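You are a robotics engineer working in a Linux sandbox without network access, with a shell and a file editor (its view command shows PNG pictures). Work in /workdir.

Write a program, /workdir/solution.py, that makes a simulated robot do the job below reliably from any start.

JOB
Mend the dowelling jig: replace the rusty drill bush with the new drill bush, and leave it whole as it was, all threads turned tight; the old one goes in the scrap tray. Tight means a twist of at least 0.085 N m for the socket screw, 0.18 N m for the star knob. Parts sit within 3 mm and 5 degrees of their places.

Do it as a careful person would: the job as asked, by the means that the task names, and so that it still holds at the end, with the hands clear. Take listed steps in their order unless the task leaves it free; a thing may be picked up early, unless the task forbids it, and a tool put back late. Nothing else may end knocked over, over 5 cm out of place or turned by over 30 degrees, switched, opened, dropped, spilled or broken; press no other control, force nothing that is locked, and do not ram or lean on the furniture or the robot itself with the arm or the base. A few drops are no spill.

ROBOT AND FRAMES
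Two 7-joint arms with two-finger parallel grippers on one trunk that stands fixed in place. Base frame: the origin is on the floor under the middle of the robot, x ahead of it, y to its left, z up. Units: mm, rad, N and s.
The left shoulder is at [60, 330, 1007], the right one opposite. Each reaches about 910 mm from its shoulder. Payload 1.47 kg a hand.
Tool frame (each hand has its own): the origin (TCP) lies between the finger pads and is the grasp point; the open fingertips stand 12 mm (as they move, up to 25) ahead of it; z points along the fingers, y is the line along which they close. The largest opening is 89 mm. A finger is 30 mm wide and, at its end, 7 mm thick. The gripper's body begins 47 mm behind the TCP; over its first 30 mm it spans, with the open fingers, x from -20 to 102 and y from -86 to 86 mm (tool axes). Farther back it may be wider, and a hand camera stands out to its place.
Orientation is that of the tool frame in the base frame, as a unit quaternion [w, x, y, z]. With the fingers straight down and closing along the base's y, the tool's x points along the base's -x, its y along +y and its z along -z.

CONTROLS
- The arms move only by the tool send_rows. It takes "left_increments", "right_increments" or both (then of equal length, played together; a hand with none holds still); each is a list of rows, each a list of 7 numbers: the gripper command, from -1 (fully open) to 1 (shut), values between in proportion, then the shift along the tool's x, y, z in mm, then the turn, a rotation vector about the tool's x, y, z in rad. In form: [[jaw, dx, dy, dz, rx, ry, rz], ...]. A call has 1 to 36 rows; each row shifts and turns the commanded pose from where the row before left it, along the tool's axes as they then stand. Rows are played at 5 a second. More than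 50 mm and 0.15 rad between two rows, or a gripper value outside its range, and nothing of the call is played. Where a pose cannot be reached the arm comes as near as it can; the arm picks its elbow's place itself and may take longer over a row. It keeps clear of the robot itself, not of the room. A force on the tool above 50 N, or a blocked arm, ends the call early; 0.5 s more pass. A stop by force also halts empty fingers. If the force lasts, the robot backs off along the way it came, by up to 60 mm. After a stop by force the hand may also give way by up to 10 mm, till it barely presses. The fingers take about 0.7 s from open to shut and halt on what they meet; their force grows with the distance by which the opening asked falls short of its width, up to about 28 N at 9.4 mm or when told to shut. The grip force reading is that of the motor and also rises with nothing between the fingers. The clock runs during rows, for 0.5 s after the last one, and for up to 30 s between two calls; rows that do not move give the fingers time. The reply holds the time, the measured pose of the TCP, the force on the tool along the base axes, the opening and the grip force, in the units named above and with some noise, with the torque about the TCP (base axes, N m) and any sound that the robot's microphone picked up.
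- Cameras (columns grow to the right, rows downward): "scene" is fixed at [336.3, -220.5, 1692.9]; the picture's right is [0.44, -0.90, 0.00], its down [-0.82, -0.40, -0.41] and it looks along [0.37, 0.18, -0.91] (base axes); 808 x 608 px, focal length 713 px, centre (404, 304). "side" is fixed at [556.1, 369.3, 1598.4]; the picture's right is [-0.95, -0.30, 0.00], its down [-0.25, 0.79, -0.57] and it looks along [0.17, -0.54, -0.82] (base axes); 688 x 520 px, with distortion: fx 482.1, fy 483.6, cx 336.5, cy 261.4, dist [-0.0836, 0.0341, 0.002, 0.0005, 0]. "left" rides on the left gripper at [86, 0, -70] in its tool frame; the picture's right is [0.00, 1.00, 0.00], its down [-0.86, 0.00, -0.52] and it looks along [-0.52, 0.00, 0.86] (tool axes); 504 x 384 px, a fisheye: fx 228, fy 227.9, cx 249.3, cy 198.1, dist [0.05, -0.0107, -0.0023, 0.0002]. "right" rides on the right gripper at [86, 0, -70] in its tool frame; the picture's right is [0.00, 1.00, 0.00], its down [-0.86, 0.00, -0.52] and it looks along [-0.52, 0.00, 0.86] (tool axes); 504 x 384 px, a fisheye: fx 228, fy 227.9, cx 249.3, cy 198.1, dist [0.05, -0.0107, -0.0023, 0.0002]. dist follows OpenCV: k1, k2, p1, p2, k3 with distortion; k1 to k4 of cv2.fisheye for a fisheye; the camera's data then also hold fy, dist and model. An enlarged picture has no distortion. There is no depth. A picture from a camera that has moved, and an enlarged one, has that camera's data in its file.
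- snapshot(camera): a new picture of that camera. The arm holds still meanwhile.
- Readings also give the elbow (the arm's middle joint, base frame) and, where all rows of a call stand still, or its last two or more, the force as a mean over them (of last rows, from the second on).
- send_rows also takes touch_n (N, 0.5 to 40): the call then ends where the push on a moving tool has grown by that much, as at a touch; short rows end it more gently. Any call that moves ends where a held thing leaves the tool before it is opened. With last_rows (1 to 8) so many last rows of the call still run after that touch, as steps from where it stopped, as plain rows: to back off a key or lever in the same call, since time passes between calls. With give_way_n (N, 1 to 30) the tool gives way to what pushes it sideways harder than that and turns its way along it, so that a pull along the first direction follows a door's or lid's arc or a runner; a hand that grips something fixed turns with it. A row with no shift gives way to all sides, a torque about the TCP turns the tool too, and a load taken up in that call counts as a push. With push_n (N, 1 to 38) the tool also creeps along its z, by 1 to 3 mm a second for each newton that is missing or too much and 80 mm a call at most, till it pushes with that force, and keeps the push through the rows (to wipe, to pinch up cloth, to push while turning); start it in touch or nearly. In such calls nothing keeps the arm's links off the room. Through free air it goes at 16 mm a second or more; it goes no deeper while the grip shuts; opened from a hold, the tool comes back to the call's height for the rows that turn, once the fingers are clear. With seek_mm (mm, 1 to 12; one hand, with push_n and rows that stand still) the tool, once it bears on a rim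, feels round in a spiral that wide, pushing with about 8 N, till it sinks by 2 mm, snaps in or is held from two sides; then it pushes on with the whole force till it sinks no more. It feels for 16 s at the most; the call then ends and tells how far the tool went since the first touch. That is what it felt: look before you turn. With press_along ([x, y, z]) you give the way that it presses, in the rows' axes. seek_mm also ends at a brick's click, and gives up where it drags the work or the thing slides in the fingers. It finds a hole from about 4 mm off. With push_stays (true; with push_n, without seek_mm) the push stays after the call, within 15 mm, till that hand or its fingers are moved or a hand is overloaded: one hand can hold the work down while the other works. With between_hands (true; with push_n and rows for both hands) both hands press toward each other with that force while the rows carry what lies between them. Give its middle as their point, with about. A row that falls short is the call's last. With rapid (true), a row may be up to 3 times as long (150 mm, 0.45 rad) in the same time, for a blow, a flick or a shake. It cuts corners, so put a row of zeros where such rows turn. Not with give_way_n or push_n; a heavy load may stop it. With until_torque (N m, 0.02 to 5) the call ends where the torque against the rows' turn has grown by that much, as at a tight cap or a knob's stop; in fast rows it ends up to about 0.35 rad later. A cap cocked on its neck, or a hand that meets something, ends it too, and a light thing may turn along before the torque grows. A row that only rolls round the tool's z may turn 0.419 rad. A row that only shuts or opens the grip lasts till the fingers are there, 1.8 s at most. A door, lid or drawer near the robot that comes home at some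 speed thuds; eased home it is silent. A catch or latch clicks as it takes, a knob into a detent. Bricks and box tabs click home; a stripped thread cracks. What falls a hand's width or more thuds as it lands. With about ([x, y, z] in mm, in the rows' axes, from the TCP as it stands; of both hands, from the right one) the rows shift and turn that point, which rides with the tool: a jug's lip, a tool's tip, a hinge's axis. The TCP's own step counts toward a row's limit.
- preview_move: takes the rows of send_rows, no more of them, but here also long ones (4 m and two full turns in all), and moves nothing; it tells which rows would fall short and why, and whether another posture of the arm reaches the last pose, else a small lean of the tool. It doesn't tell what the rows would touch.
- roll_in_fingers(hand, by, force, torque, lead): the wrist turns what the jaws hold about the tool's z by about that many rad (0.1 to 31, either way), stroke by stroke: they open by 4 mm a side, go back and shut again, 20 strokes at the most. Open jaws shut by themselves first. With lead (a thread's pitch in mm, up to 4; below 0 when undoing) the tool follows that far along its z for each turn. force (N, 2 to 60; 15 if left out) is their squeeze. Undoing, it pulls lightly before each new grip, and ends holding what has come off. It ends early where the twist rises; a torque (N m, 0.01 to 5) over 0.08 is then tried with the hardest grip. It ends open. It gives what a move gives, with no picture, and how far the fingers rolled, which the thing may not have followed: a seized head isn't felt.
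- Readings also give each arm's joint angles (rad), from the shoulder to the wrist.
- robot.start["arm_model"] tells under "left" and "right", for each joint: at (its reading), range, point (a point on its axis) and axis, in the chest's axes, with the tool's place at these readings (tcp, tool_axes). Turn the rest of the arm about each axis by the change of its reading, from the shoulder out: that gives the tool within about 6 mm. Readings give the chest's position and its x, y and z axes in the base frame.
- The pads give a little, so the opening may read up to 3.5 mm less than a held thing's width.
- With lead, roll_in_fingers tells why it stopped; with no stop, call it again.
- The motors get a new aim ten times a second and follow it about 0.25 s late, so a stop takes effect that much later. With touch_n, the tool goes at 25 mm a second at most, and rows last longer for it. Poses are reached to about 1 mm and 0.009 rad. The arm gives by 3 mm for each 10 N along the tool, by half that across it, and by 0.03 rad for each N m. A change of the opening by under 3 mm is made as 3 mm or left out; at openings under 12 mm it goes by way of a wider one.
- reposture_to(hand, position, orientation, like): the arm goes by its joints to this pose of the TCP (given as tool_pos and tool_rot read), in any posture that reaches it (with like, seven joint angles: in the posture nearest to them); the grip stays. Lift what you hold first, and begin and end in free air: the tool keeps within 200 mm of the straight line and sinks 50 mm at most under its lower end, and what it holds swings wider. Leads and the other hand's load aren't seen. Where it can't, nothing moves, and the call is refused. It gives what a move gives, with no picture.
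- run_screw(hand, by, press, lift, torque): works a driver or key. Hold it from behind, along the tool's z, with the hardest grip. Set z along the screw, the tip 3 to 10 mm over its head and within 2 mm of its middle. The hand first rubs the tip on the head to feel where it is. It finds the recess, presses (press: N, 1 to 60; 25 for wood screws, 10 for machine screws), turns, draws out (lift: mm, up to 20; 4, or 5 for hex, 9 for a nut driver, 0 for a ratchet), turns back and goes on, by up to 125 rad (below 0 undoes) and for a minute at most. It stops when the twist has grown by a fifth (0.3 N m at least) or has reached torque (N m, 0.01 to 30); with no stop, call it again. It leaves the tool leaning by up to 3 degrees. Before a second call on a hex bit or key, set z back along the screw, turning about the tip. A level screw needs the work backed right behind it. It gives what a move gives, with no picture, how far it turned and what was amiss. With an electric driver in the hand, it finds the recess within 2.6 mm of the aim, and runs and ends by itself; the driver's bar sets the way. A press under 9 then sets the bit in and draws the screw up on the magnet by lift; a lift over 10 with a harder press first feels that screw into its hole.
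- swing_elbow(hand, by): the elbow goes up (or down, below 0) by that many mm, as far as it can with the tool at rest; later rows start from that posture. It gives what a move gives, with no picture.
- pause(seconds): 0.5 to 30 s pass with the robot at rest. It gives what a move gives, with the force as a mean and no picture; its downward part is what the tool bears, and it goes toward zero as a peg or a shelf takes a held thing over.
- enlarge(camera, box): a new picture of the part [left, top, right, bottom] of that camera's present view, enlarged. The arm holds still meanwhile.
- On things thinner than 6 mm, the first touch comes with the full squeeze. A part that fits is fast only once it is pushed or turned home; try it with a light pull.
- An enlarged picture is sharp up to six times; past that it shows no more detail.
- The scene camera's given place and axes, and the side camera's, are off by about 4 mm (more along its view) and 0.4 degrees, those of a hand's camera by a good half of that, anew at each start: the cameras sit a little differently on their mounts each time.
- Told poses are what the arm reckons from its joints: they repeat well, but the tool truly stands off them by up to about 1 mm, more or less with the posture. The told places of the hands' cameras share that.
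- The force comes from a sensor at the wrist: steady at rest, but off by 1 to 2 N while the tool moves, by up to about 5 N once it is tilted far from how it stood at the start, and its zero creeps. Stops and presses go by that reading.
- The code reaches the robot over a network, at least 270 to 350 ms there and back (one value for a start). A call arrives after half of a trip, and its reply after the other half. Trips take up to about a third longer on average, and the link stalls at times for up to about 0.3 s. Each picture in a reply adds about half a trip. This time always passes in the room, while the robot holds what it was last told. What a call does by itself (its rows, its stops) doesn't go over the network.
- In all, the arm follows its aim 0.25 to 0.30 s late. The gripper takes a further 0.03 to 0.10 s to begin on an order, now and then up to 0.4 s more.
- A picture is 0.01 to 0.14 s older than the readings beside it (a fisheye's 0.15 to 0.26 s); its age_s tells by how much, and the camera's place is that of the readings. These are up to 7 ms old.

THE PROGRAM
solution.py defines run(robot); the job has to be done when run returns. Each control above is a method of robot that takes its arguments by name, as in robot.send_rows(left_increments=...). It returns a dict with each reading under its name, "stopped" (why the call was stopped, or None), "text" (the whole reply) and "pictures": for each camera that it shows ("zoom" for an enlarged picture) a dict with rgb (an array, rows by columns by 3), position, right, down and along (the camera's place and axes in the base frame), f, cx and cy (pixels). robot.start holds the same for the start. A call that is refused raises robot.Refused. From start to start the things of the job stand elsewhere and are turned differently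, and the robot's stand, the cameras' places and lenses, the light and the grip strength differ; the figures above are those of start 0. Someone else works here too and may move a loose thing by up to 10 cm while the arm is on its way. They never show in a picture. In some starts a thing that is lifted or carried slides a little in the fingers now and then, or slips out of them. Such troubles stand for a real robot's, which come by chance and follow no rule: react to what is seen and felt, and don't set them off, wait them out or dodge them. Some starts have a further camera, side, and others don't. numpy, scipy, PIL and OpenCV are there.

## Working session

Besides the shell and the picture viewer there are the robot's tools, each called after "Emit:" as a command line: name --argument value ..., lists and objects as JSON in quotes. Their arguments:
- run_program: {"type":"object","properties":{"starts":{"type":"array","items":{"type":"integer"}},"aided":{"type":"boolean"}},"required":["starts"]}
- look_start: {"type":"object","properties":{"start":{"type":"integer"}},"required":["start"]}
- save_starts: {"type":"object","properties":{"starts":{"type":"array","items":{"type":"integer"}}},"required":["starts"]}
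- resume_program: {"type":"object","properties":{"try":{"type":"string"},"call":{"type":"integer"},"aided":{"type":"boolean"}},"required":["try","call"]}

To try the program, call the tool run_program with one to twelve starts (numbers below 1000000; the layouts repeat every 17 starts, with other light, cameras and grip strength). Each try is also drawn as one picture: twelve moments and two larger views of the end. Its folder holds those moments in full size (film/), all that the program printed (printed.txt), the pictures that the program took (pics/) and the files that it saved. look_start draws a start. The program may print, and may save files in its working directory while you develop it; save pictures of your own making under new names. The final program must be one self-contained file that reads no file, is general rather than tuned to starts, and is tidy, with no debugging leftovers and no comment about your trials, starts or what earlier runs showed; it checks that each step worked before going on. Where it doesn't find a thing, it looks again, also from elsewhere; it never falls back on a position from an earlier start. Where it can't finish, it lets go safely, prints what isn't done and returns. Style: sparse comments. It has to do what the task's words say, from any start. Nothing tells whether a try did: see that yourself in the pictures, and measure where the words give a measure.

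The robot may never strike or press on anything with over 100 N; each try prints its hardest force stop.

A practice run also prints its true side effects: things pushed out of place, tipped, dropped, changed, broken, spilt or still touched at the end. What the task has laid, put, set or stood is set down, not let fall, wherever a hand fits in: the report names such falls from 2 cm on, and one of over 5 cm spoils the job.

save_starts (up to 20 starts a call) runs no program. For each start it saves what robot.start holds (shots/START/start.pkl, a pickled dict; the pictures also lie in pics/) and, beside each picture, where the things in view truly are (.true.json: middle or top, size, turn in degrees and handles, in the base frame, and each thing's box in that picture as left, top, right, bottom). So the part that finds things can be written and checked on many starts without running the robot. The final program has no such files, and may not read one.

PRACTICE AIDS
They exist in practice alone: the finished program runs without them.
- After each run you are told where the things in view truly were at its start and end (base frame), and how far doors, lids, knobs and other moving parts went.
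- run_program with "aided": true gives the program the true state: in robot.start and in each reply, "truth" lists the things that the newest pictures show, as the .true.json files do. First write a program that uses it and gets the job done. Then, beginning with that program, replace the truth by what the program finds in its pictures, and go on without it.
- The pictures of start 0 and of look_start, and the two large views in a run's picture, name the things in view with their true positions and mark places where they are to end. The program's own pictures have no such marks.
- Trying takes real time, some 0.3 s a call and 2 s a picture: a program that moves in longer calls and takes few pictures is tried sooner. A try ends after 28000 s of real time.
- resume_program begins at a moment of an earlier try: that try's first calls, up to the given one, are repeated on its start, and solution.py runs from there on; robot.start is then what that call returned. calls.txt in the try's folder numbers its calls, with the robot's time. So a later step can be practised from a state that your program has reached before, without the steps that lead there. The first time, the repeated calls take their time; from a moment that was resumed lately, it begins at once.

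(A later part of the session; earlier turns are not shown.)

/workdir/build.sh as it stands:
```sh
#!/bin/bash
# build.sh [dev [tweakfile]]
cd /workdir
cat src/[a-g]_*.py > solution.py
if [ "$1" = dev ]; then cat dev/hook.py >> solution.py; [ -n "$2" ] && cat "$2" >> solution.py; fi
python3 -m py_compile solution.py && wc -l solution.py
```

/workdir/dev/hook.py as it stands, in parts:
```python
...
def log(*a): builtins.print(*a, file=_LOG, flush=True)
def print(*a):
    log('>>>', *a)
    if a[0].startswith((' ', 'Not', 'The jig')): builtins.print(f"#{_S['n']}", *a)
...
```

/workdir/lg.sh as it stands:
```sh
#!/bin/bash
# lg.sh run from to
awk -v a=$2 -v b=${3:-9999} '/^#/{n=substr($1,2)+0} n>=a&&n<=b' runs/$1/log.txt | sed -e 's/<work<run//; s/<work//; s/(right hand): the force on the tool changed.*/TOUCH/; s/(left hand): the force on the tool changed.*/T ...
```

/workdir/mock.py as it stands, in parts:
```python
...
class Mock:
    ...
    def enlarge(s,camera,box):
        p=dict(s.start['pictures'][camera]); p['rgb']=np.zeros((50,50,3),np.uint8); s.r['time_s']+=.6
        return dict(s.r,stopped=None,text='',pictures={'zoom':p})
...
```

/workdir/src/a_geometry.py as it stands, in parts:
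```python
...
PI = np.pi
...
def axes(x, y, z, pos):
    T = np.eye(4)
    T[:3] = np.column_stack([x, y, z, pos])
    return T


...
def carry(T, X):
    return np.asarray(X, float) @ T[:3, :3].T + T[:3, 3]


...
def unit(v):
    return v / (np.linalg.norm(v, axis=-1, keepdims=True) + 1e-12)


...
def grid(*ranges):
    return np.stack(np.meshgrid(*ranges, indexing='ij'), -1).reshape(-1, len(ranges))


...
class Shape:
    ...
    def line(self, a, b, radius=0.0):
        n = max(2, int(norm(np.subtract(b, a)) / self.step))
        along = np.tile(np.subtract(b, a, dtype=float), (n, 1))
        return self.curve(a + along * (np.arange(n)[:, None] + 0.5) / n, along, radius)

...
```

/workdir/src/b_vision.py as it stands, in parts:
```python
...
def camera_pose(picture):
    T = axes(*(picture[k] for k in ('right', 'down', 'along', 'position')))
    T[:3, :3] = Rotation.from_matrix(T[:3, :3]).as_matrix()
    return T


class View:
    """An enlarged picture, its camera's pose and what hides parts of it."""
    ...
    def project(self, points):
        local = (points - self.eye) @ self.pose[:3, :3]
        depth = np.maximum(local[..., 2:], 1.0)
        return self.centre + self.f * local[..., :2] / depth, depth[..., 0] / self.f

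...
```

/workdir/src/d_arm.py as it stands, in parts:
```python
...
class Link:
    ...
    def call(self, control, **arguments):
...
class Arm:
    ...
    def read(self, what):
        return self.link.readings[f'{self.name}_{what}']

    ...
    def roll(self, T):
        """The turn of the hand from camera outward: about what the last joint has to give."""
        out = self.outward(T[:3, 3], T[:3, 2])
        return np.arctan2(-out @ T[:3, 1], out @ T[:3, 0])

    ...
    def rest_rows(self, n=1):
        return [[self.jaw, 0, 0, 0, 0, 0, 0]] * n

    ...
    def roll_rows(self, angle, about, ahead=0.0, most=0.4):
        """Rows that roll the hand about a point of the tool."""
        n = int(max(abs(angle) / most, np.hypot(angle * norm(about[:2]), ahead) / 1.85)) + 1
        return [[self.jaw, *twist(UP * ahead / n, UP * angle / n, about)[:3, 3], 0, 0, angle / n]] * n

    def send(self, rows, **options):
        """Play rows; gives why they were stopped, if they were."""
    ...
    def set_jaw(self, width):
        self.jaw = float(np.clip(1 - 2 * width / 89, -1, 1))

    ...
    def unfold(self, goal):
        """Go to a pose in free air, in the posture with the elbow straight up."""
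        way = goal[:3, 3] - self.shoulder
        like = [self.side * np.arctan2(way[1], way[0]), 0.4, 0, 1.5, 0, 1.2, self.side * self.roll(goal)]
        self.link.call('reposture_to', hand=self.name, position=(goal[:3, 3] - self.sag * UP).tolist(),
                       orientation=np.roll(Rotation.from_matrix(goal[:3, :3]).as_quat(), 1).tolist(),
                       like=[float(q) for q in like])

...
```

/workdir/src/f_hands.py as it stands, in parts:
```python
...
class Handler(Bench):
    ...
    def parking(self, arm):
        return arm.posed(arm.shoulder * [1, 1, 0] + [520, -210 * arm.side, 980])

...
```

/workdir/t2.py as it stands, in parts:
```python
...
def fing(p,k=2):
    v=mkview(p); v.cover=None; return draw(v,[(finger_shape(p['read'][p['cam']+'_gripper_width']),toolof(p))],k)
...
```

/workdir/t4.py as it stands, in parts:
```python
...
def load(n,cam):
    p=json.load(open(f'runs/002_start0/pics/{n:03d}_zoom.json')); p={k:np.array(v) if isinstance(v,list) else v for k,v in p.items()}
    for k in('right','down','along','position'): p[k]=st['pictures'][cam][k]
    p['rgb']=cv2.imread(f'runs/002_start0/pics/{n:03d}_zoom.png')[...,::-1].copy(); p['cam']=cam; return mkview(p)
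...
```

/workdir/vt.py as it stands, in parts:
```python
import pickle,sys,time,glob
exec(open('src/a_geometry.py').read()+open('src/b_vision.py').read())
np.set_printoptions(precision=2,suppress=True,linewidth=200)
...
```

```bash
cd /workdir && W=200 ./lg.sh 016_start8 0 88 | grep -v "match\[.*bush" | head -120 | cut -c1-190; grep -n "^10[1-4]\b" runs/016_start8/calls.txt | cut -c1-400
```

```text
>>> look over the bench
#1 4s l unfold<unfold x0 p[579.6 540.8 979.7] tilt0.1 r -0.00 w88.7 F[ 0. -0.2 0.2] Tz0.0 
#2 8s r unfold<unfold x0 p[ 580. -539.9 979.3] tilt0.2 r 0.00 w88.7 F[-0.1 0.1 -0.1] Tz0.01 
#3 enlarge scene [94, 0, 771, 608] locate_board<survey<unfold
#4 enlarge scene [206, 67, 642, 502] survey<unfold
 scan[1] jig 0.79 c[647.1 54.6 782.5] yaw -130.2 tilt 0.0 | err [-0.9 1.6 0.5] ty -130.0 tilt 0 13.9s
 scan[1] jig 0.43 c[626.5 30.3 782.5] yaw -129.8 tilt 0.0 | err [-21.5 -22.7 0.5] ty -130.0 tilt 0 13.9s
 scan[1] jig 0.42 c[673.1 32.5 782.5] yaw 49.7 tilt 0.0 | err [ 25.1 -20.5 0.5] ty -130.0 tilt 0 13.9s
>>> measure the jig
#5 32s r travel<go<sight<_sight x25 p[619.1 36.8 893.4] tilt0.2 r -2.10 w88.7 F[ 0.1 0.3 -0.3] Tz0.0 
#6 enlarge right [172, 83, 382, 293] sight<_sight<align
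 match[2] jig 0.95 moved 4.4 c[651.3 53.7 783.3] yaw -130.1 tilt 0.0 | err [3.3 0.7 1.3] ty -130.0 tilt 0
#7 38s r travel<go<sight<_sight x16 p[620.8 37.5 895.8] tilt0.2 r 0.00 w88.7 F[-0.1 0. 0. ] Tz0.01 
#8 enlarge right [130, 7, 362, 238] sight<_sight<align
 match[3] jig 0.95 moved 4.8 c[648.4 50. 782.7] yaw -129.9 tilt 0.0 | err [ 0.4 -3. 0.7] ty -130.0 tilt 0
#9 43s r travel<go<sight<_sight x16 p[621. 37.8 894.3] tilt0.3 r 2.09 w88.7 F[-0.2 -0.1 -0.1] Tz-0.01 
#10 enlarge right [135, 76, 326, 266] sight<_sight<align
 match[4] jig 0.93 moved 1.1 c[646.2 54. 782.8] yaw -130.0 tilt 0.0 | err [-1.8 1. 0.8] ty -130.0 tilt 0
 mend right [ 1.45 -1.72 0.65] [ 0.27 0.11 -0.02] c[648.7 52.4 782.5] yaw -129.9 tilt 0.0 | err [ 0.7 -0.6 0.5] ty -130.0 tilt 0
#11 50s r travel<park<leave<align x25 p[ 579.8 -540.2 978.6] tilt0.3 r 0.00 w88.7 F[ 0.1 0.3 -0.1] Tz0.0 
#12 enlarge scene [261, 258, 436, 433] align
 match[5] jig 0.92 moved 2.8 c[646.8 54.5 782.5] yaw -130.2 tilt 0.0 | err [-1.2 1.5 0.5] ty -130.0 tilt 0
#13 enlarge side [280, 293, 437, 450] align
 match[6] jig 0.94 moved 1.6 c[648.6 54.1 782.5] yaw -130.3 tilt 0.0 | err [0.6 1.1 0.5] ty -130.0 tilt 0
#14 enlarge scene [94, 0, 771, 608] locate_board<align
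>>> measure the left of the board
#15 60s l travel<go<sight<_sight x22 p[638.2 147.2 895.5] tilt0.1 r -2.10 w88.7 F[-0.7 0.9 -0.3] Tz-0.01 
#16 enlarge left [182, 82, 328, 227] sight<_sight
 match[8] screw holder 1.00 moved 9.1 c[632.9 151.6 763.2] yaw 0.2 tilt 0.0
#17 65s l travel<go<sight<_sight x16 p[637.9 146.9 895.6] tilt0.1 r -0.00 w88.7 F[-0.1 0.1 0.3] Tz-0.01 
#18 enlarge left [169, 81, 326, 238] sight<_sight
 match[9] screw holder 0.98 moved 6.9 c[639.1 151.5 761.9] yaw 0.3 tilt 0.0
#19 70s l travel<go<sight<_sight x16 p[638. 146.7 895.9] tilt0.2 r 2.11 w88.7 F[ 0.1 -0.1 0. ] Tz-0.01 
#20 enlarge left [170, 79, 324, 232] sight<_sight
 match[10] screw holder 1.00 moved 5.5 c[636.2 145.8 762.2] yaw 0.4 tilt 0.0
 mend left [-2.7 2.44 5.42] [-0.13 0.1 -0.01] c[636.2 149.5 757. ] yaw 0.3 tilt 0.0
>>> find the new bush
#21 77s l travel<park<leave<search x22 p[579.6 539.8 978.5] tilt0.5 r -0.00 w88.7 F[ 0. -0.8 0.2] Tz-0.01 
#22 enlarge scene [94, 0, 771, 608] locate_board<follow_board<search
#23 enlarge scene [144, 219, 353, 428] search<find
 scan[12] new bush 0.82 c[769.8 217. 760. ] yaw -1.6 tilt 0.0 | err [ 3.8 2. -9. ] ty -169.0 tilt 0 35.7s
 scan[12] new bush 0.45 c[798.9 200.7 758.9] yaw -178.9 tilt 81.4 | err [ 32.9 -14.3 -10.1] ty -169.0 tilt 0 35.7s
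 scan[12] new bush 0.36 c[754.1 216.7 749.9] yaw -176.9 tilt 81.4 | err [-11.9 1.7 -19.1] ty -169.0 tilt 0 35.7s
#24 115s l travel<go<confirm<search x14 p[728.9 223.4 898.6] tilt0.1 r 0.01 w88.7 F[-0.6 -0.3 0.1] Tz-0.01 
#25 enlarge left [215, 89, 276, 150] confirm<search<find
>>> feel the height of the jig
 plan jig right w56 at [622. 20. 790.] slope 0 roll -0.32 -> [599. -74. 790.] slope 0 roll -0.63 0.0s
#26 124s l travel<park<go<approach x14 p[579.2 540.1 979.7] tilt0.5 r 0.00 w88.7 F[0. 0.2 0.1] Tz0.0 
#27 129s r travel<go<approach<take x22 p[620.4 20.3 868.5] tilt0.3 r -0.31 w71.9 F[-0.2 0. 0.1] Tz0.0 
#28 enlarge right [152, 13, 373, 233] measure<see<approach
 match[14] jig 0.94 moved 0.2 c[648.6 52.3 782.5] yaw -129.9 tilt 0.0 | err [ 0.6 -0.7 0.5] ty -130.0 tilt 0
#29 131s r move<approach<take<drag x1 p[622.1 19.8 859.2] tilt0.3 r -0.32 w71.9 F[0. 0.4 0. ] Tz0.02 
#30 136s r feel<approach<take<drag x18 {'touch_n': 4.0} p[622.1 19.8 788.9] tilt0.3 r -0.32 w71.9 F[0. 0.4 0.1] Tz0.01 
#31 137s r shut<take<drag<arrange x1 p[620.5 21.2 789.5] tilt0.3 r -0.32 w56.0 F[-1.5 1.8 0.4] Tz0.07 
#32 141s r drag<arrange<level x23 {'touch_n': 8} p[610.4 -30.5 789.5] tilt0.3 r -0.48 w56.0 F[-4.9 -5.3 4.2] Tz0.22 row 12 TOUCH
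#33 143s r release<let_go<drag<arrange x1 p[610.5 -30.4 789.5] tilt0.3 r -0.48 w71.6 F[-0.2 0.5 -0.2] Tz0.01 
#34 145s r move<withdraw<let_go<drag x6 p[611. -26. 868.] tilt0.3 r -0.48 w71.6 F[ 0. 0.2 -0.3] Tz0.0 
#35 enlarge right [155, 20, 373, 238] measure<see<drag
 match[15] jig 0.93 moved 1.5 c[635.2 4. 782.5] yaw -123.5 tilt 0.0 | err [ 1.2 -1. 0.5] ty -124.0 tilt 0
#36 151s r travel<park<leave<drag x22 p[ 582.3 -539.8 979.9] tilt0.5 r -0.01 w71.6 F[-0.1 0.6 -0.4] Tz0.01 
#37 enlarge scene [94, 0, 771, 608] locate_board<follow_board<drag
>>> the jig does not slide freely
 plan jig right w56 at [658. 39. 790.] slope 0 roll -0.43 -> [631. 23. 790.] slope 0 roll -0.63 0.0s
#38 160s r travel<go<approach<take x23 p[658.2 38.6 867.8] tilt0.5 r -0.43 w71.6 F[-0.2 -0.2 -0.4] Tz0.02 
#39 enlarge right [169, 125, 339, 295] measure<see<approach
 match[17] jig 0.90 moved 0.4 c[635.3 3.7 782.5] yaw -123.6 tilt 0.0 | err [ 1.3 -1.3 0.5] ty -124.0 tilt 0
#40 162s r move<approach<take<drag x1 p[658.4 38.5 860.1] tilt0.3 r -0.43 w71.6 F[ 0. 0.3 -0.1] Tz0.01 
#41 166s r feel<approach<take<drag x18 {'touch_n': 4.0} p[658.7 39.1 790.5] tilt0.3 r -0.44 w71.6 F[ 0. 0.4 -0.1] Tz0.02 
#42 169s r shut<take<drag<arrange x1 p[657.8 40. 790.5] tilt0.5 r -0.44 w56.0 F[-1.3 1.9 0.2] Tz-0.08 
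#43 172s r drag<arrange<level x10 {'touch_n': 8} p[632.8 23.6 790.4] tilt0.3 r -0.64 w56.0 F[ 2.2 3.8 -0.2] Tz-0.08 
#44 173s r release<let_go<drag<arrange x1 p[632.7 23.5 790.3] tilt0.3 r -0.64 w71.6 F[-0.1 0.6 -0.2] Tz0.01 
#45 175s r move<withdraw<let_go<drag x6 p[632.4 22.9 868.1] tilt0.3 r -0.64 w71.9 F[-0.1 0.3 -0.3] Tz0.02 
#46 enlarge right [170, 127, 338, 296] measure<see<drag
 match[18] jig 0.92 moved 1.9 c[618.3 -16.7 782.5] yaw -111.7 tilt 0.0 | err [ 1.3 -0.7 0.5] ty -112.0 tilt 0
#47 179s r travel<go<level x8 p[634. -23.6 899.5] tilt0.1 r -0.00 w88.7 F[-0.1 0.2 0. ] Tz0.01 
#48 enlarge right [150, 87, 316, 253] measure<see<level
 match[19] jig 0.95 moved 0.4 c[618.4 -16.3 782.5] yaw -111.8 tilt 0.0 | err [ 1.4 -0.3 0.5] ty -112.0 tilt 0
#49 181s r move<level x3 p[634.5 -22.7 864. ] tilt0.2 r -0.00 w13.6 F[-0.3 0.3 -0.1] Tz0.0 
#50 184s r feel<level x11 {'touch_n': 2.5} p[634.8 -22.4 855.9] tilt0.3 r 0.00 w13.6 F[-0.2 -0.1 0.6] Tz0.01 row 8 TOUCH
#51 185s r move<level x1 p[633.9 -22.4 867.1] tilt0.3 r 0.01 w13.6 F[-0.2 0.3 -0.2] Tz0.01 
>>> fetch the new bush
 plan new bush NONE 0.0s
 plan new bush left w14 at [764. 215. 800.] slope 10 roll -0.01 -> [575. 118. 800.] slope 10 roll 0.02 0.9s
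#52 192s r travel<park<go<approach x22 p[ 581.3 -540.6 979.7] tilt0.2 r 0.00 w13.6 F[-0.1 0.5 -0.4] Tz0.01 
#53 197s l travel<go<approach<take x15 p[763.1 214.6 869.8] tilt10.0 r -0.01 w60.0 F[-0.3 0.5 -0.6] Tz-0.03 
#54 enlarge left [219, 170, 270, 222] measure<see<approach
#55 200s l move<approach<take<fetch x3 p[760.2 215.8 818.2] tilt9.9 r -0.08 w22.0 F[-0.3 0.3 -0.1] Tz-0.02 
#56 202s l feel<approach<take<fetch x5 {'touch_n': 4.0} p[762.4 216. 800. ] tilt9.8 r -0.09 w22.0 F[-0.1 -0.1 -0.3] Tz-0.02 
#57 203s l shut<take<fetch x1 p[762.6 216. 800.2] tilt9.9 r -0.09 w13.9 F[-0.4 0. 0.2] Tz-0.02 
#58 206s l travel<go<put<fetch x10 p[574.5 118. 807. ] tilt9.9 r 0.02 w13.9 F[-0.4 0.2 -0.8] Tz-0.01 
#59 208s l feel<put<fetch x7 {'touch_n': 3} p[574.7 117.7 800.1] tilt9.9 r 0.02 w13.9 F[-0.3 0.2 -0.1] Tz-0.02 row 6 TOUCH
#60 209s l release<let_go<put<fetch x1 p[574.7 117.7 800.1] tilt9.9 r 0.02 w22.0 F[-0.2 0. -0. ] Tz-0.01 
#61 210s l move<withdraw<let_go<put x2 p[570. 119.5 825.7] tilt9.9 r 0.02 w22.0 F[ 0.2 0.1 -0.5] Tz-0.01 
 plan new bush right w14 at [578. 116. 800.] slope 0 roll -0.01 -> [578. 116. 800.] slope 0 roll -0.01 0.0s
>>> take the knob off
 plan star knob right w28 at [634. -23. 842.] slope 0 roll 2.44 -> [634. -23. 842.] slope 0 roll 2.44 0.0s
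#62 216s l travel<park<go<approach x20 p[581.2 539. 980.2] tilt0.2 r 0.00 w22.0 F[-0.2 -0.5 -0.1] Tz0.0 
#63 223s r travel<go<approach<thread x27 p[633.6 -22.2 887.1] tilt0.2 r 2.44 w60.3 F[ 0. 0. -0.2] Tz0.01 
#64 enlarge right [183, 76, 361, 254] measure<see<approach
 match[21] jig 0.91 moved 0.7 c[618.2 -17. 782.5] yaw -111.8 tilt 0.0 | err [ 1.2 -1. 0.5] ty -112.0 tilt 0
#65 enlarge right [222, 173, 281, 233] refine<_refine<approach
 refine[22] star knob True 0.90 moved [-0.14 0.39 0. ] c[633.9 -23. 820. ] yaw -111.9 tilt 0.0 | err [ 0.9 -1. 0. ] ty -112.0 tilt 0
#66 226s r move<approach<thread<undo x2 p[634.4 -23.3 859.6] tilt0.4 r 2.45 w39.1 F[-0.1 0.1 0.2] Tz0.02 
#67 227s r feel<approach<thread<undo x5 {'touch_n': 4.0} p[633.9 -23.7 841.5] tilt0.3 r 2.44 w39.1 F[-0.2 0.4 0.2] Tz0.01 
#68 229s r regrip<undo<remove_knob x4 p[633.9 -23.7 841.7] tilt0.3 r 2.44 w39.1 F[-0.1 0.4 0.1] Tz0.01 
#69 230s r shut<regrip<undo<remove_knob x1 p[632.5 -22.8 841.7] tilt0.4 r 2.45 w27.5 F[-1.7 0.4 0.6] Tz0.04 
#70 234s r stroke<undo<remove_knob x14 p[633. -23.2 842.3] tilt0.3 r -2.81 w27.5 F[-3.2 0.8 -0.1] Tz-0.02 
#71 239s r regrip<undo<remove_knob x17 p[634.4 -23.1 842.8] tilt0.6 r 2.44 w38.9 F[-0. 0.2 -0.2] Tz0.01 
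#72 240s r regrip<undo<remove_knob x1 p[633.4 -22.6 843. ] tilt0.6 r 2.44 w38.9 F[-0.1 0.4 -0.1] Tz0.01 
#73 241s r shut<regrip<undo<remove_knob x1 p[634. -23.1 842.7] tilt0.6 r 2.44 w27.5 F[ 0.8 -0. -0.2] Tz0.0 
#74 245s r stroke<undo<remove_knob x14 p[633.1 -22.8 843.4] tilt0.1 r -2.80 w27.5 F[-1.2 0.2 -0.8] Tz0.01 
#75 249s r regrip<undo<remove_knob x17 p[633.2 -23.1 842.7] tilt0.3 r 2.44 w38.9 F[-0.1 0.2 -0.1] Tz0.01 
#76 250s r regrip<undo<remove_knob x1 p[634. -23.7 841.6] tilt0.3 r 2.43 w38.9 F[ 0. 0.1 -0.3] Tz0.01 
#77 252s r shut<regrip<undo<remove_knob x1 p[633.2 -23.2 842. ] tilt0.3 r 2.44 w27.5 F[-1.7 -0. 0.5] Tz0.02 
#78 255s r stroke<undo<remove_knob x14 p[632.9 -23. 842.6] tilt0.1 r -2.80 w27.5 F[-2.7 1.1 -0.2] Tz-0.01 
#79 260s r regrip<undo<remove_knob x17 p[634.1 -23.1 841.8] tilt0.3 r 2.43 w38.9 F[ 0. 0.1 -0.1] Tz0.01 
#80 261s r shut<regrip<undo<remove_knob x1 p[633.6 -22.8 842. ] tilt0.3 r 2.43 w27.5 F[-1.6 0.2 0.5] Tz0.01 
#81 265s r stroke<undo<remove_knob x14 p[633.9 -22.9 842.6] tilt0.1 r -2.80 w27.5 F[-1.4 0.1 0.2] Tz0.04 
#82 269s r regrip<undo<remove_knob x17 p[633.5 -22.7 841.3] tilt0.5 r 2.44 w38.9 F[-0.2 0.1 -0.2] Tz0.01 
#83 271s r shut<regrip<undo<remove_knob x1 p[633.9 -22.7 841.6] tilt0.5 r 2.44 w27.5 F[-0.8 0.3 0.1] Tz0.02 
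101:101 313.3 s send_rows
102:102 318.1 s send_rows
103:103 319.8 s send_rows
104:104 322.1 s send_rows
```

View /workdir/runs/016_start8/film/11_343s.png

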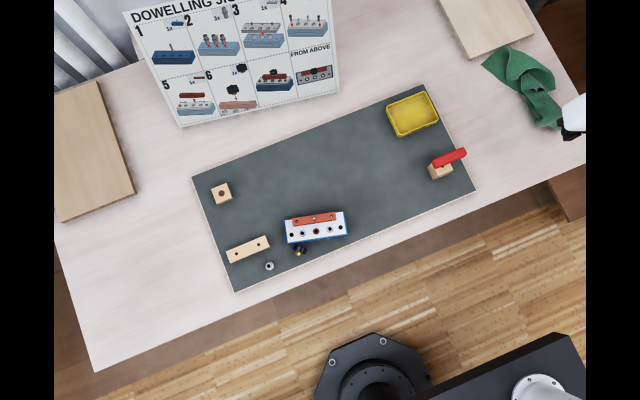

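```bash
cd /workdir && cat > solution.py <<'EOF'
import numpy as np, cv2
def run(robot):
    s=robot.start
    for k,v in s.items():
        if k.startswith('right') : print(k,v)
    for c in ('scene','side','right'):
        r=robot.snapshot(camera=c)
        cv2.imwrite(f'my_{c}.png',r['pictures'][c]['rgb'][...,::-1])
    for t in r['truth']: print(t['name'],t.get('centre'),t.get('yaw'),t.get('tilt'))
    r=robot.enlarge(camera='side',box=[230,300,430,500]); cv2.imwrite('my_z1.png',r['pictures']['zoom']['rgb'][...,::-1])
    r=robot.enlarge(camera='scene',box=[220,280,420,480]); cv2.imwrite('my_z2.png',r['pictures']['zoom']['rgb'][...,::-1])
EOF
```

```text
(no output)
```

Emit:
resume_program --try "016_start8" --call 102 --aided true

```text
start 8: the program ran to its end; ended at 321 s after 5 calls; force stops 0; side effects: jig keeper is still touched; jig knob is still touched; picture: runs/017_start8/film.png
truly, at the start (base frame, mm): dowelling jig body middle [648.0, 53.0, 782.0], turned -130.0 degrees; drill bush middle [660.0, 84.0, 779.0], turned -130.0 degrees; drill bush middle [766.0, 215.0, 769.0], turned -169.0 degrees; drill bush middle [619.0, 35.0, 779.0], turned -130.0 degrees; keeper plate middle [648.0, 53.0, 792.0], turned -130.0 degrees; stop bar middle [661.0, 43.0, 801.0], turned -130.0 degrees; socket screw middle [677.0, 103.0, 786.0], turned -130.0 degrees; socket screw middle [603.0, 16.0, 786.0], turned -130.0 degrees; star knob middle [661.0, 42.0, 820.0], turned -130.0 degrees; rusty drill bush middle [640.0, 60.0, 779.0], turned -130.0 degrees; scrap tray top [790.0, -350.0, 753.0], turned -90.0 degrees; tee handle hex key middle [636.0, -349.0, 810.0], turned -90.0 degrees; jig repair job board middle [705.0,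 -100.0, 767.0], turned -90.0 degrees
truly, at the end (base frame, mm): dowelling jig body middle [616.0, -17.0, 783.0], turned -103.0 degrees; drill bush middle [613.0, 17.0, 779.0], turned -103.0 degrees; drill bush middle [578.0, 116.0, 769.0], turned 172.0 degrees; drill bush middle [599.0, -46.0, 780.0], turned -103.0 degrees; keeper plate middle [616.0, -17.0, 793.0], turned -103.0 degrees; stop bar middle [633.0, -20.0, 801.0], turned -103.0 degrees; socket screw middle [619.0, 41.0, 786.0], turned -103.0 degrees; socket screw middle [594.0, -70.0, 787.0], turned -103.0 degrees; star knob middle [585.0, 66.0, 800.0], turned 37.0 degrees; rusty drill bush middle [606.0, -15.0, 779.0], turned -103.0 degrees; scrap tray top [790.0, -350.0, 753.0], turned -90.0 degrees; jig repair job board middle [705.0, -100.0, 767.0], turned -90.0 degrees; box divider middle [580.0, -155.0, 555.0], turned -90.0 degrees; care kit job board middle [705.0, -155.0, 540.0], turned -90.0 degrees; tee handle hex key middle [637.0, -349.0, 810.0], turned -90.0 degrees
right_tool_pos [583.0, 67.6, 815.7]
right_tool_rot [0.022, 0.661, 0.75, 0.017]
right_wrist_force [-14.5, -14.6, 42.9]
right_torque [-0.88, -0.65, -0.52]
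right_gripper_width 27.5
right_grasp_force 27.9
right_joint angles [0.318, 0.843, 0.497, 1.353, -0.473, 1.023, -0.787]
right_elbow [288.9, -228.2, 1168.2]
right joints allow a turn about the tool's z of [4.363, -2.443]
dowelling jig body [616.0, -17.0, 783.0] -103.0 0
drill bush [613.0, 16.0, 779.0] -103.0 1
drill bush [578.0, 116.0, 769.0] 172.0 0
drill bush [599.0, -46.0, 780.0] -102.0 0
keeper plate [616.0, -17.0, 793.0] -103.0 1
stop bar [633.0, -21.0, 801.0] -103.0 1
socket screw [619.0, 41.0, 786.0] -102.0 0
socket screw [594.0, -71.0, 787.0] -102.0 0
star knob [584.0, 66.0, 800.0] 37.0 3
rusty drill bush [606.0, -15.0, 779.0] -102.0 0
scrap tray None -90.0 None
jig repair job board [705.0, -100.0, 767.0] -90.0 0
box divider [580.0, -155.0, 555.0] -90.0 0
care kit job board [705.0, -155.0, 540.0] -90.0 0
tee handle hex key [637.0, -349.0, 810.0] -90.0 2
```

```bash
cd /workdir/runs/017_start8 && ls . ; python3 -c "
import cv2,numpy as np
a=[cv2.resize(cv2.imread(f),(600,600)) for f in ('my_z1.png','my_z2.png')]+[cv2.resize(cv2.imread('my_right.png'),(787,600))]
cv2.imwrite('/workdir/m.png',np.hstack(a))"
```

```text
calls.txt
film
film.png
my_right.png
my_scene.png
my_side.png
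my_z1.png
my_z2.png
pics
printed.txt
solution.py
```

View /workdir/m.png

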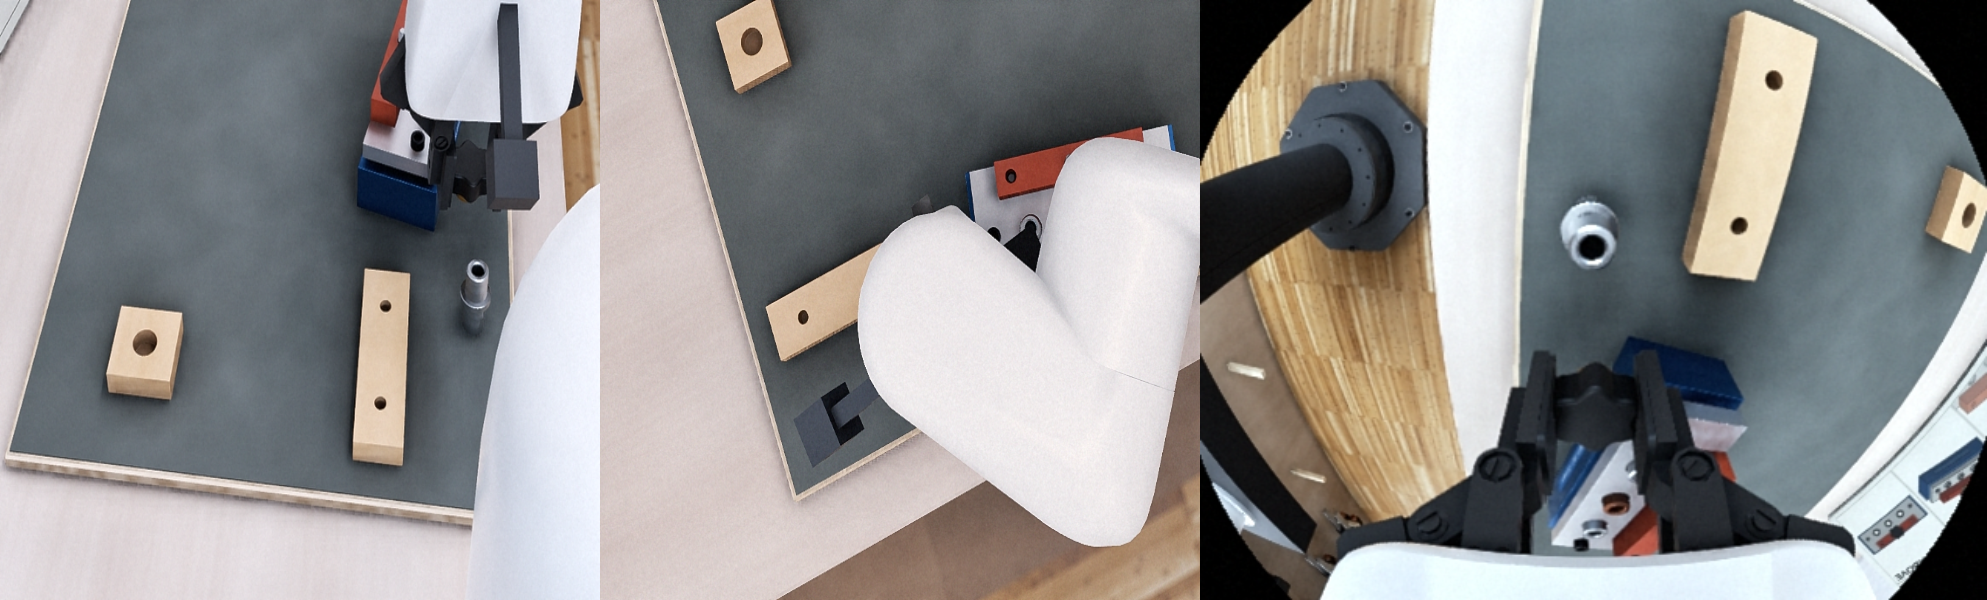

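```bash
cd /workdir && W=210 ./lg.sh 016_start0 150 | grep -v "regrip\|stroke<" | tail -75
```

```text
#150 enlarge right [225, 175, 276, 225] refine<_refine<approach
 refine[23] socket screw True 0.92 moved [-0.4 -0.05 0. ] c[ 670. -147. 786.] yaw -40.9 tilt 0.0 | err [-1. 1. 0.] ty -41.0 tilt 0
#151 419s r move<approach<thread<undo x3 p[ 674.9 -150.9 828. ] tilt0.4 r 1.00 w14.3 F[ 0.4 -0.1 0.1] Tz0.01 
#152 420s r feel<approach<thread<undo x3 {'touch_n': 4.0} p[ 674.4 -151.7 819.3] tilt0.1 r 1.00 w14.3 F[ 0.3 -0.6 -0.2] Tz0.01 
#182 501s r is_free<undo<free_screws x4 p[ 671.7 -141.3 820.1] tilt0.4 r -0.99 w9.6 F[ 1.4 -1.6 -5. ] Tz0.01 
#183 502s r is_free<undo<free_screws x1 p[ 671.8 -141.7 819.6] tilt0.5 r -1.00 w9.6 F[-0.4 -1.3 -0.4] Tz0.0 
#188 514s r is_free<undo<free_screws x4 p[ 671.7 -141.2 820.3] tilt0.3 r -0.99 w9.6 F[ 1.8 -0.1 -3.6] Tz0.01 
#189 515s r is_free<undo<free_screws x1 p[ 671.7 -141.2 820.3] tilt0.3 r -0.99 w9.6 F[-0.4 -1.1 -0.3] Tz0.01 
#194 527s r is_free<undo<free_screws x4 p[ 671.6 -141.7 821.1] tilt0.3 r -0.99 w9.6 F[-1.2 -2.7 -0.8] Tz0.0 
#195 528s r is_free<undo<free_screws x1 p[ 671.9 -141.6 820. ] tilt0.2 r -0.99 w9.6 F[-1.8 -3. 0. ] Tz0.0 
#196 530s r release<free_screws x1 p[ 672.4 -140.3 820.1] tilt0.4 r -0.99 w14.9 F[-0.2 -1.8 -0.3] Tz0.01 
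#197 531s r move<withdraw<free_screws x2 p[ 672.1 -140.7 840.4] tilt0.4 r -0.99 w14.9 F[ 0.9 -0.6 -0.5] Tz0.0 
>>> take the keeper plate off
 plan keeper plate right w52 at [ 634. -102. 807.] slope 0 roll 1.09 -> [673. -19. 773.] slope 0 roll 1.18 0.0s
#198 536s r travel<go<approach<take x20 p[ 634.5 -102.1 869.9] tilt0.4 r 1.08 w64.5 F[ 0.5 -0.5 -0.7] Tz0.01 
#199 enlarge right [155, 73, 351, 270] measure<see<approach
 match[24] jig 0.84 moved 1.3 c[ 633.1 -101. 782.5] yaw -41.6 tilt 0.0 | err [-0.9 1. 0.5] ty -41.0 tilt 0
#200 enlarge right [165, 86, 343, 264] refine<_refine<approach
 refine[25] keeper plate True 0.78 moved [-0.15 0.22 0. ] c[ 633. -100.8 792.5] yaw -41.7 tilt 0.0 | err [-2. 0.2 0.5] ty -42.0 tilt 6
#201 539s r move<approach<take<lift_off x2 p[ 632.6 -100.8 832.8] tilt0.4 r 1.11 w64.5 F[ 0.6 -0.2 -0.5] Tz0.0 
#202 542s r feel<approach<take<lift_off x7 {'touch_n': 4.0} p[ 632.8 -100.7 807.4] tilt0.3 r 1.11 w64.5 F[ 0.6 -0.7 0. ] Tz0.0 
#203 544s r shut<take<lift_off x1 p[ 633. -100.4 807.8] tilt0.2 r 1.10 w52.4 F[ 0.2 -0.9 1.2] Tz0.01 
#204 546s r draw_out<lift_off x9 {'touch_n': 5.5} p[ 632.9 -101.4 844.1] tilt0.2 r 1.11 w52.4 F[ 0.5 -0.8 -2.1] Tz0.0 
#205 549s r travel<go<put<lift_off x9 p[673.2 -18.5 789.9] tilt0.1 r 1.18 w52.4 F[ 0.9 -1. -2. ] Tz-0.01 
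#206 552s r feel<put<lift_off x12 {'touch_n': 3} p[673.6 -18.7 776.5] tilt0.1 r 1.18 w52.4 F[ 0.6 -0.8 -1.5] Tz0.0 row 10 TOUCH
#207 553s r release<let_go<put<lift_off x1 p[673.8 -18.7 776.6] tilt0.1 r 1.18 w63.9 F[ 0.6 -0.8 -0.3] Tz0.0 
#208 554s r move<withdraw<let_go<put x2 p[673.2 -18.3 804.4] tilt0.1 r 1.18 w63.9 F[ 0.4 -1. -0.5] Tz0.0 
 plan keeper plate right w52 at [674. -19. 773.] slope 0 roll 1.18 -> [674. -19. 773.] slope 0 roll 1.18 0.0s
>>> tell the rusty bush
#209 558s r travel<go<pick_rusty x16 p[ 577.3 -123.1 889.1] tilt0.1 r 0.00 w88.7 F[ 0.4 -0.7 -0.5] Tz0.0 
#210 enlarge right [146, 0, 359, 213] measure<see<pick_rusty
 match[26] jig 0.90 moved 0.4 c[ 632.7 -100.9 782.5] yaw -41.4 tilt 0.0 | err [-1.3 1.1 0.5] ty -41.0 tilt 0
#211 enlarge right [150, 0, 354, 204] pick_rusty
>>> scrap the rusty bush
 plan rusty bush right w14 at [ 623. -110. 810.] slope 10 roll -0.14 -> [ 786. -348. 804.] slope 10 roll 0.07 1.4s
#212 563s r travel<go<approach<take x4 p[ 623.6 -110.1 868.7] tilt10.0 r -0.14 w60.1 F[ 0.8 -0.3 0. ] Tz0.02 
#213 enlarge right [144, 78, 351, 284] measure<see<approach
 match[28] jig 0.88 moved 0.1 c[ 632.7 -100.8 782.5] yaw -41.3 tilt 0.0 | err [-1.3 1.2 0.5] ty -41.0 tilt 0
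#214 enlarge right [225, 175, 276, 226] refine<_refine<approach
 refine[29] rusty bush True 0.89 moved [-0.15 -0.19 0. ] c[ 625.9 -108.5 779. ] yaw -41.3 tilt 0.0 | err [-1.1 0.5 0. ] ty -42.0 tilt 0
#215 566s r move<approach<take<scrap x3 p[ 620.1 -111.5 828.3] tilt10.0 r -0.14 w22.0 F[ 0.6 -0.5 0.3] Tz0.03 
#216 568s r feel<approach<take<scrap x5 {'touch_n': 4.0} p[ 622.1 -110.1 816. ] tilt10.0 r -0.14 w22.0 F[ 0.5 -0.7 -0.1] Tz0.03 row 5 TOUCH
>>> the fingers met something over the rusty bush
#217 569s r release<recover x1 p[ 622.3 -110.1 816. ] tilt10.0 r -0.14 w22.0 F[ 0.6 -0.6 -0.2] Tz0.02 
#218 571s r move<recover x5 p[ 622. -110.9 856. ] tilt10.1 r -0.14 w22.0 F[ 0.5 -0.7 -0.1] Tz0.02 
 plan rusty bush right w14 at [ 623. -110. 810.] slope 10 roll -0.04 -> [ 786. -349. 804.] slope 10 roll -0.12 1.5s
#219 574s r travel<go<approach<take x2 p[ 622.6 -109.1 868.7] tilt10.1 r -0.04 w60.1 F[ 0.7 -0.8 -0.2] Tz0.02 
#220 enlarge right [145, 77, 351, 283] measure<see<approach
 match[30] jig 0.89 moved 0.1 c[ 632.7 -100.9 782.5] yaw -41.3 tilt 0.0 | err [-1.3 1.1 0.5] ty -41.0 tilt 0
#221 enlarge right [226, 175, 278, 226] refine<_refine<approach
 refine[31] rusty bush True 0.92 moved [-0.16 0.17 0. ] c[ 625.8 -108.5 779. ] yaw -41.3 tilt 0.0 | err [-1.2 0.5 0. ] ty -42.0 tilt 0
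#222 577s r move<approach<take<scrap x3 p[ 620.2 -111.1 828.4] tilt9.9 r -0.05 w22.0 F[ 0.7 -0.7 -0.3] Tz0.03 
#223 579s r feel<approach<take<scrap x5 {'touch_n': 4.0} p[ 623.3 -109.4 813.9] tilt9.9 r -0.04 w22.0 F[ 0.6 -0.6 0.1] Tz0.03 row 5 TOUCH
>>> the fingers met something over the rusty bush
#224 580s r release<recover x1 p[ 622.5 -109.9 814.3] tilt9.9 r -0.04 w22.0 F[ 1.1 -0.3 0.6] Tz0.01 
#225 582s r move<recover x5 p[ 622.4 -110. 853.5] tilt9.9 r -0.04 w22.0 F[ 0.5 -0.9 -0.4] Tz0.02 
>>> Not done: scrap the rusty bush, fit the new bush, fit the keeper plate, run the screws down, tighten the screws, put the key back, fit the stop bar, fit and tighten the knob, slide the jig back, take the ha
#226 587s r travel<park<leave x19 p[ 579.7 -540.1 980.2] tilt0.0 r -0.00 w22.0 F[ 0.9 -0.1 -0.5] Tz-0.01 
sag -0.2999999999999545 cpu 78.791499167
```

```bash
cd /workdir && cat > dev/tw3.py <<'EOF'
def TWEAK(J):
    def work():
        a=J.right; sc=J.link.robot.start['pictures']['scene']; C=camera_pose(sc)
        J.left.unfold(J.parking(J.left))
        P=C[:3,3]+500*C[:3,2]; z=-C[:3,0]; x=C[:3,2]
        T=axes(x,np.cross(z,x),z,P)
        a.link.call('reposture_to',hand='right',position=P.tolist(),orientation=np.roll(Rotation.from_matrix(T[:3,:3]).as_quat(),1).tolist())
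        log(a.read('joint angles'))
        out=[]
        def shot():
            p=J.link.enlarge('scene',sc,carry(a.pose,grid((-50,50),(-50,50),(-60,30))))
            out.append((dict(p),a.pose,a.width))
        for w in (22,14,40,64):
            a.set_jaw(w); a.send(a.rest_rows(3)); shot()
        a.set_jaw(22)
        s=-np.sign(a.read('joint angles')[6])
        for k in range(2):
            a.send(a.roll_rows(s*PI/4,np.zeros(3))+a.rest_rows(2)); shot()
        pickle.dump(out,open('fing.pkl','wb'))
    J.work=work
EOF
./build.sh dev dev/tw3.py
```

```text
1957 solution.py
```

Emit:
run_program --starts '[0]' --aided true

```text
start 0: the program ran to its end; ended at 22 s after 14 calls; force stops 0; side effects: none; picture: runs/018_start0/film.png
truly, at the start (base frame, mm): dowelling jig body middle [637.0, -106.0, 782.0], turned -43.0 degrees; drill bush middle [607.0, -91.0, 779.0], turned -43.0 degrees; drill bush middle [662.0, 167.0, 769.0], turned -64.0 degrees; drill bush middle [654.0, -135.0, 779.0], turned -43.0 degrees; keeper plate middle [637.0, -106.0, 792.0], turned -43.0 degrees; stop bar middle [649.0, -93.0, 801.0], turned -43.0 degrees; socket screw middle [589.0, -74.0, 786.0], turned -43.0 degrees; socket screw middle [672.0, -152.0, 786.0], turned -43.0 degrees; star knob middle [649.0, -93.0, 820.0], turned -43.0 degrees; rusty drill bush middle [630.0, -113.0, 779.0], turned -43.0 degrees; scrap tray top [790.0, -350.0, 753.0], turned -90.0 degrees; tee handle hex key middle [633.0, -349.0, 810.0], turned -90.0 degrees; jig repair job board middle [705.0, -100.0, 767.0], turned -90.0 degrees
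truly, at the end (base frame, mm): dowelling jig body middle [637.0, -106.0, 782.0], turned -43.0 degrees; drill bush middle [607.0, -91.0, 779.0], turned -43.0 degrees; drill bush middle [662.0, 167.0, 769.0], turned -64.0 degrees; drill bush middle [654.0, -135.0, 779.0], turned -43.0 degrees; keeper plate middle [637.0, -106.0, 792.0], turned -43.0 degrees; stop bar middle [649.0, -93.0, 801.0], turned -43.0 degrees; socket screw middle [589.0, -74.0, 786.0], turned -43.0 degrees; socket screw middle [672.0, -152.0, 786.0], turned -43.0 degrees; star knob middle [649.0, -93.0, 820.0], turned -43.0 degrees; rusty drill bush middle [630.0, -113.0, 779.0], turned -43.0 degrees; scrap tray top [790.0, -350.0, 753.0], turned -90.0 degrees
```

```bash
cd /workdir && cat > fing.py <<'EOF'
import pickle,sys
exec(open('src/a_geometry.py').read()); exec(open('src/b_vision.py').read())
out=pickle.load(open('runs/018_start0/fing.pkl','rb')); ims=[]
for p,T,w in out:
    v=View(p,camera_pose(p)); C=camera_pose(p)
    z=T[:3,2]; x=unit(T[:3,3]-C[:3,3]); x=unit(x-(x@z)*z); y=np.cross(z,x)
    S=6; u,vv=np.meshgrid(np.arange(-60*S,60*S)/S,np.arange(-65*S,35*S)/S)
    P=T[:3,3]+u[...,None]*y+vv[...,None]*z
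    px=v.project(P)[0].astype(np.float32)
    im=cv2.remap(p['rgb'],px,None,cv2.INTER_CUBIC)[...,::-1].copy()
    im=(255*(im/255.)**0.55).astype(np.uint8)
    for k in range(-60,60,10): cv2.line(im,((k+60)*S,0),((k+60)*S,600),(0,0,255) if k==0 else (0,200,0),1)
    for k in range(-60,35,10): cv2.line(im,(0,(k+65)*S),(720,(k+65)*S),(0,0,255) if k==0 else (0,200,0),1)
    cv2.putText(im,str(w),(10,590),0,1,(255,0,0),2); ims.append(im)
cv2.imwrite('m.png',np.vstack([np.hstack(ims[:3]),np.hstack(ims[3:])]))
EOF
python3 fing.py
```

```text
(no output)
```

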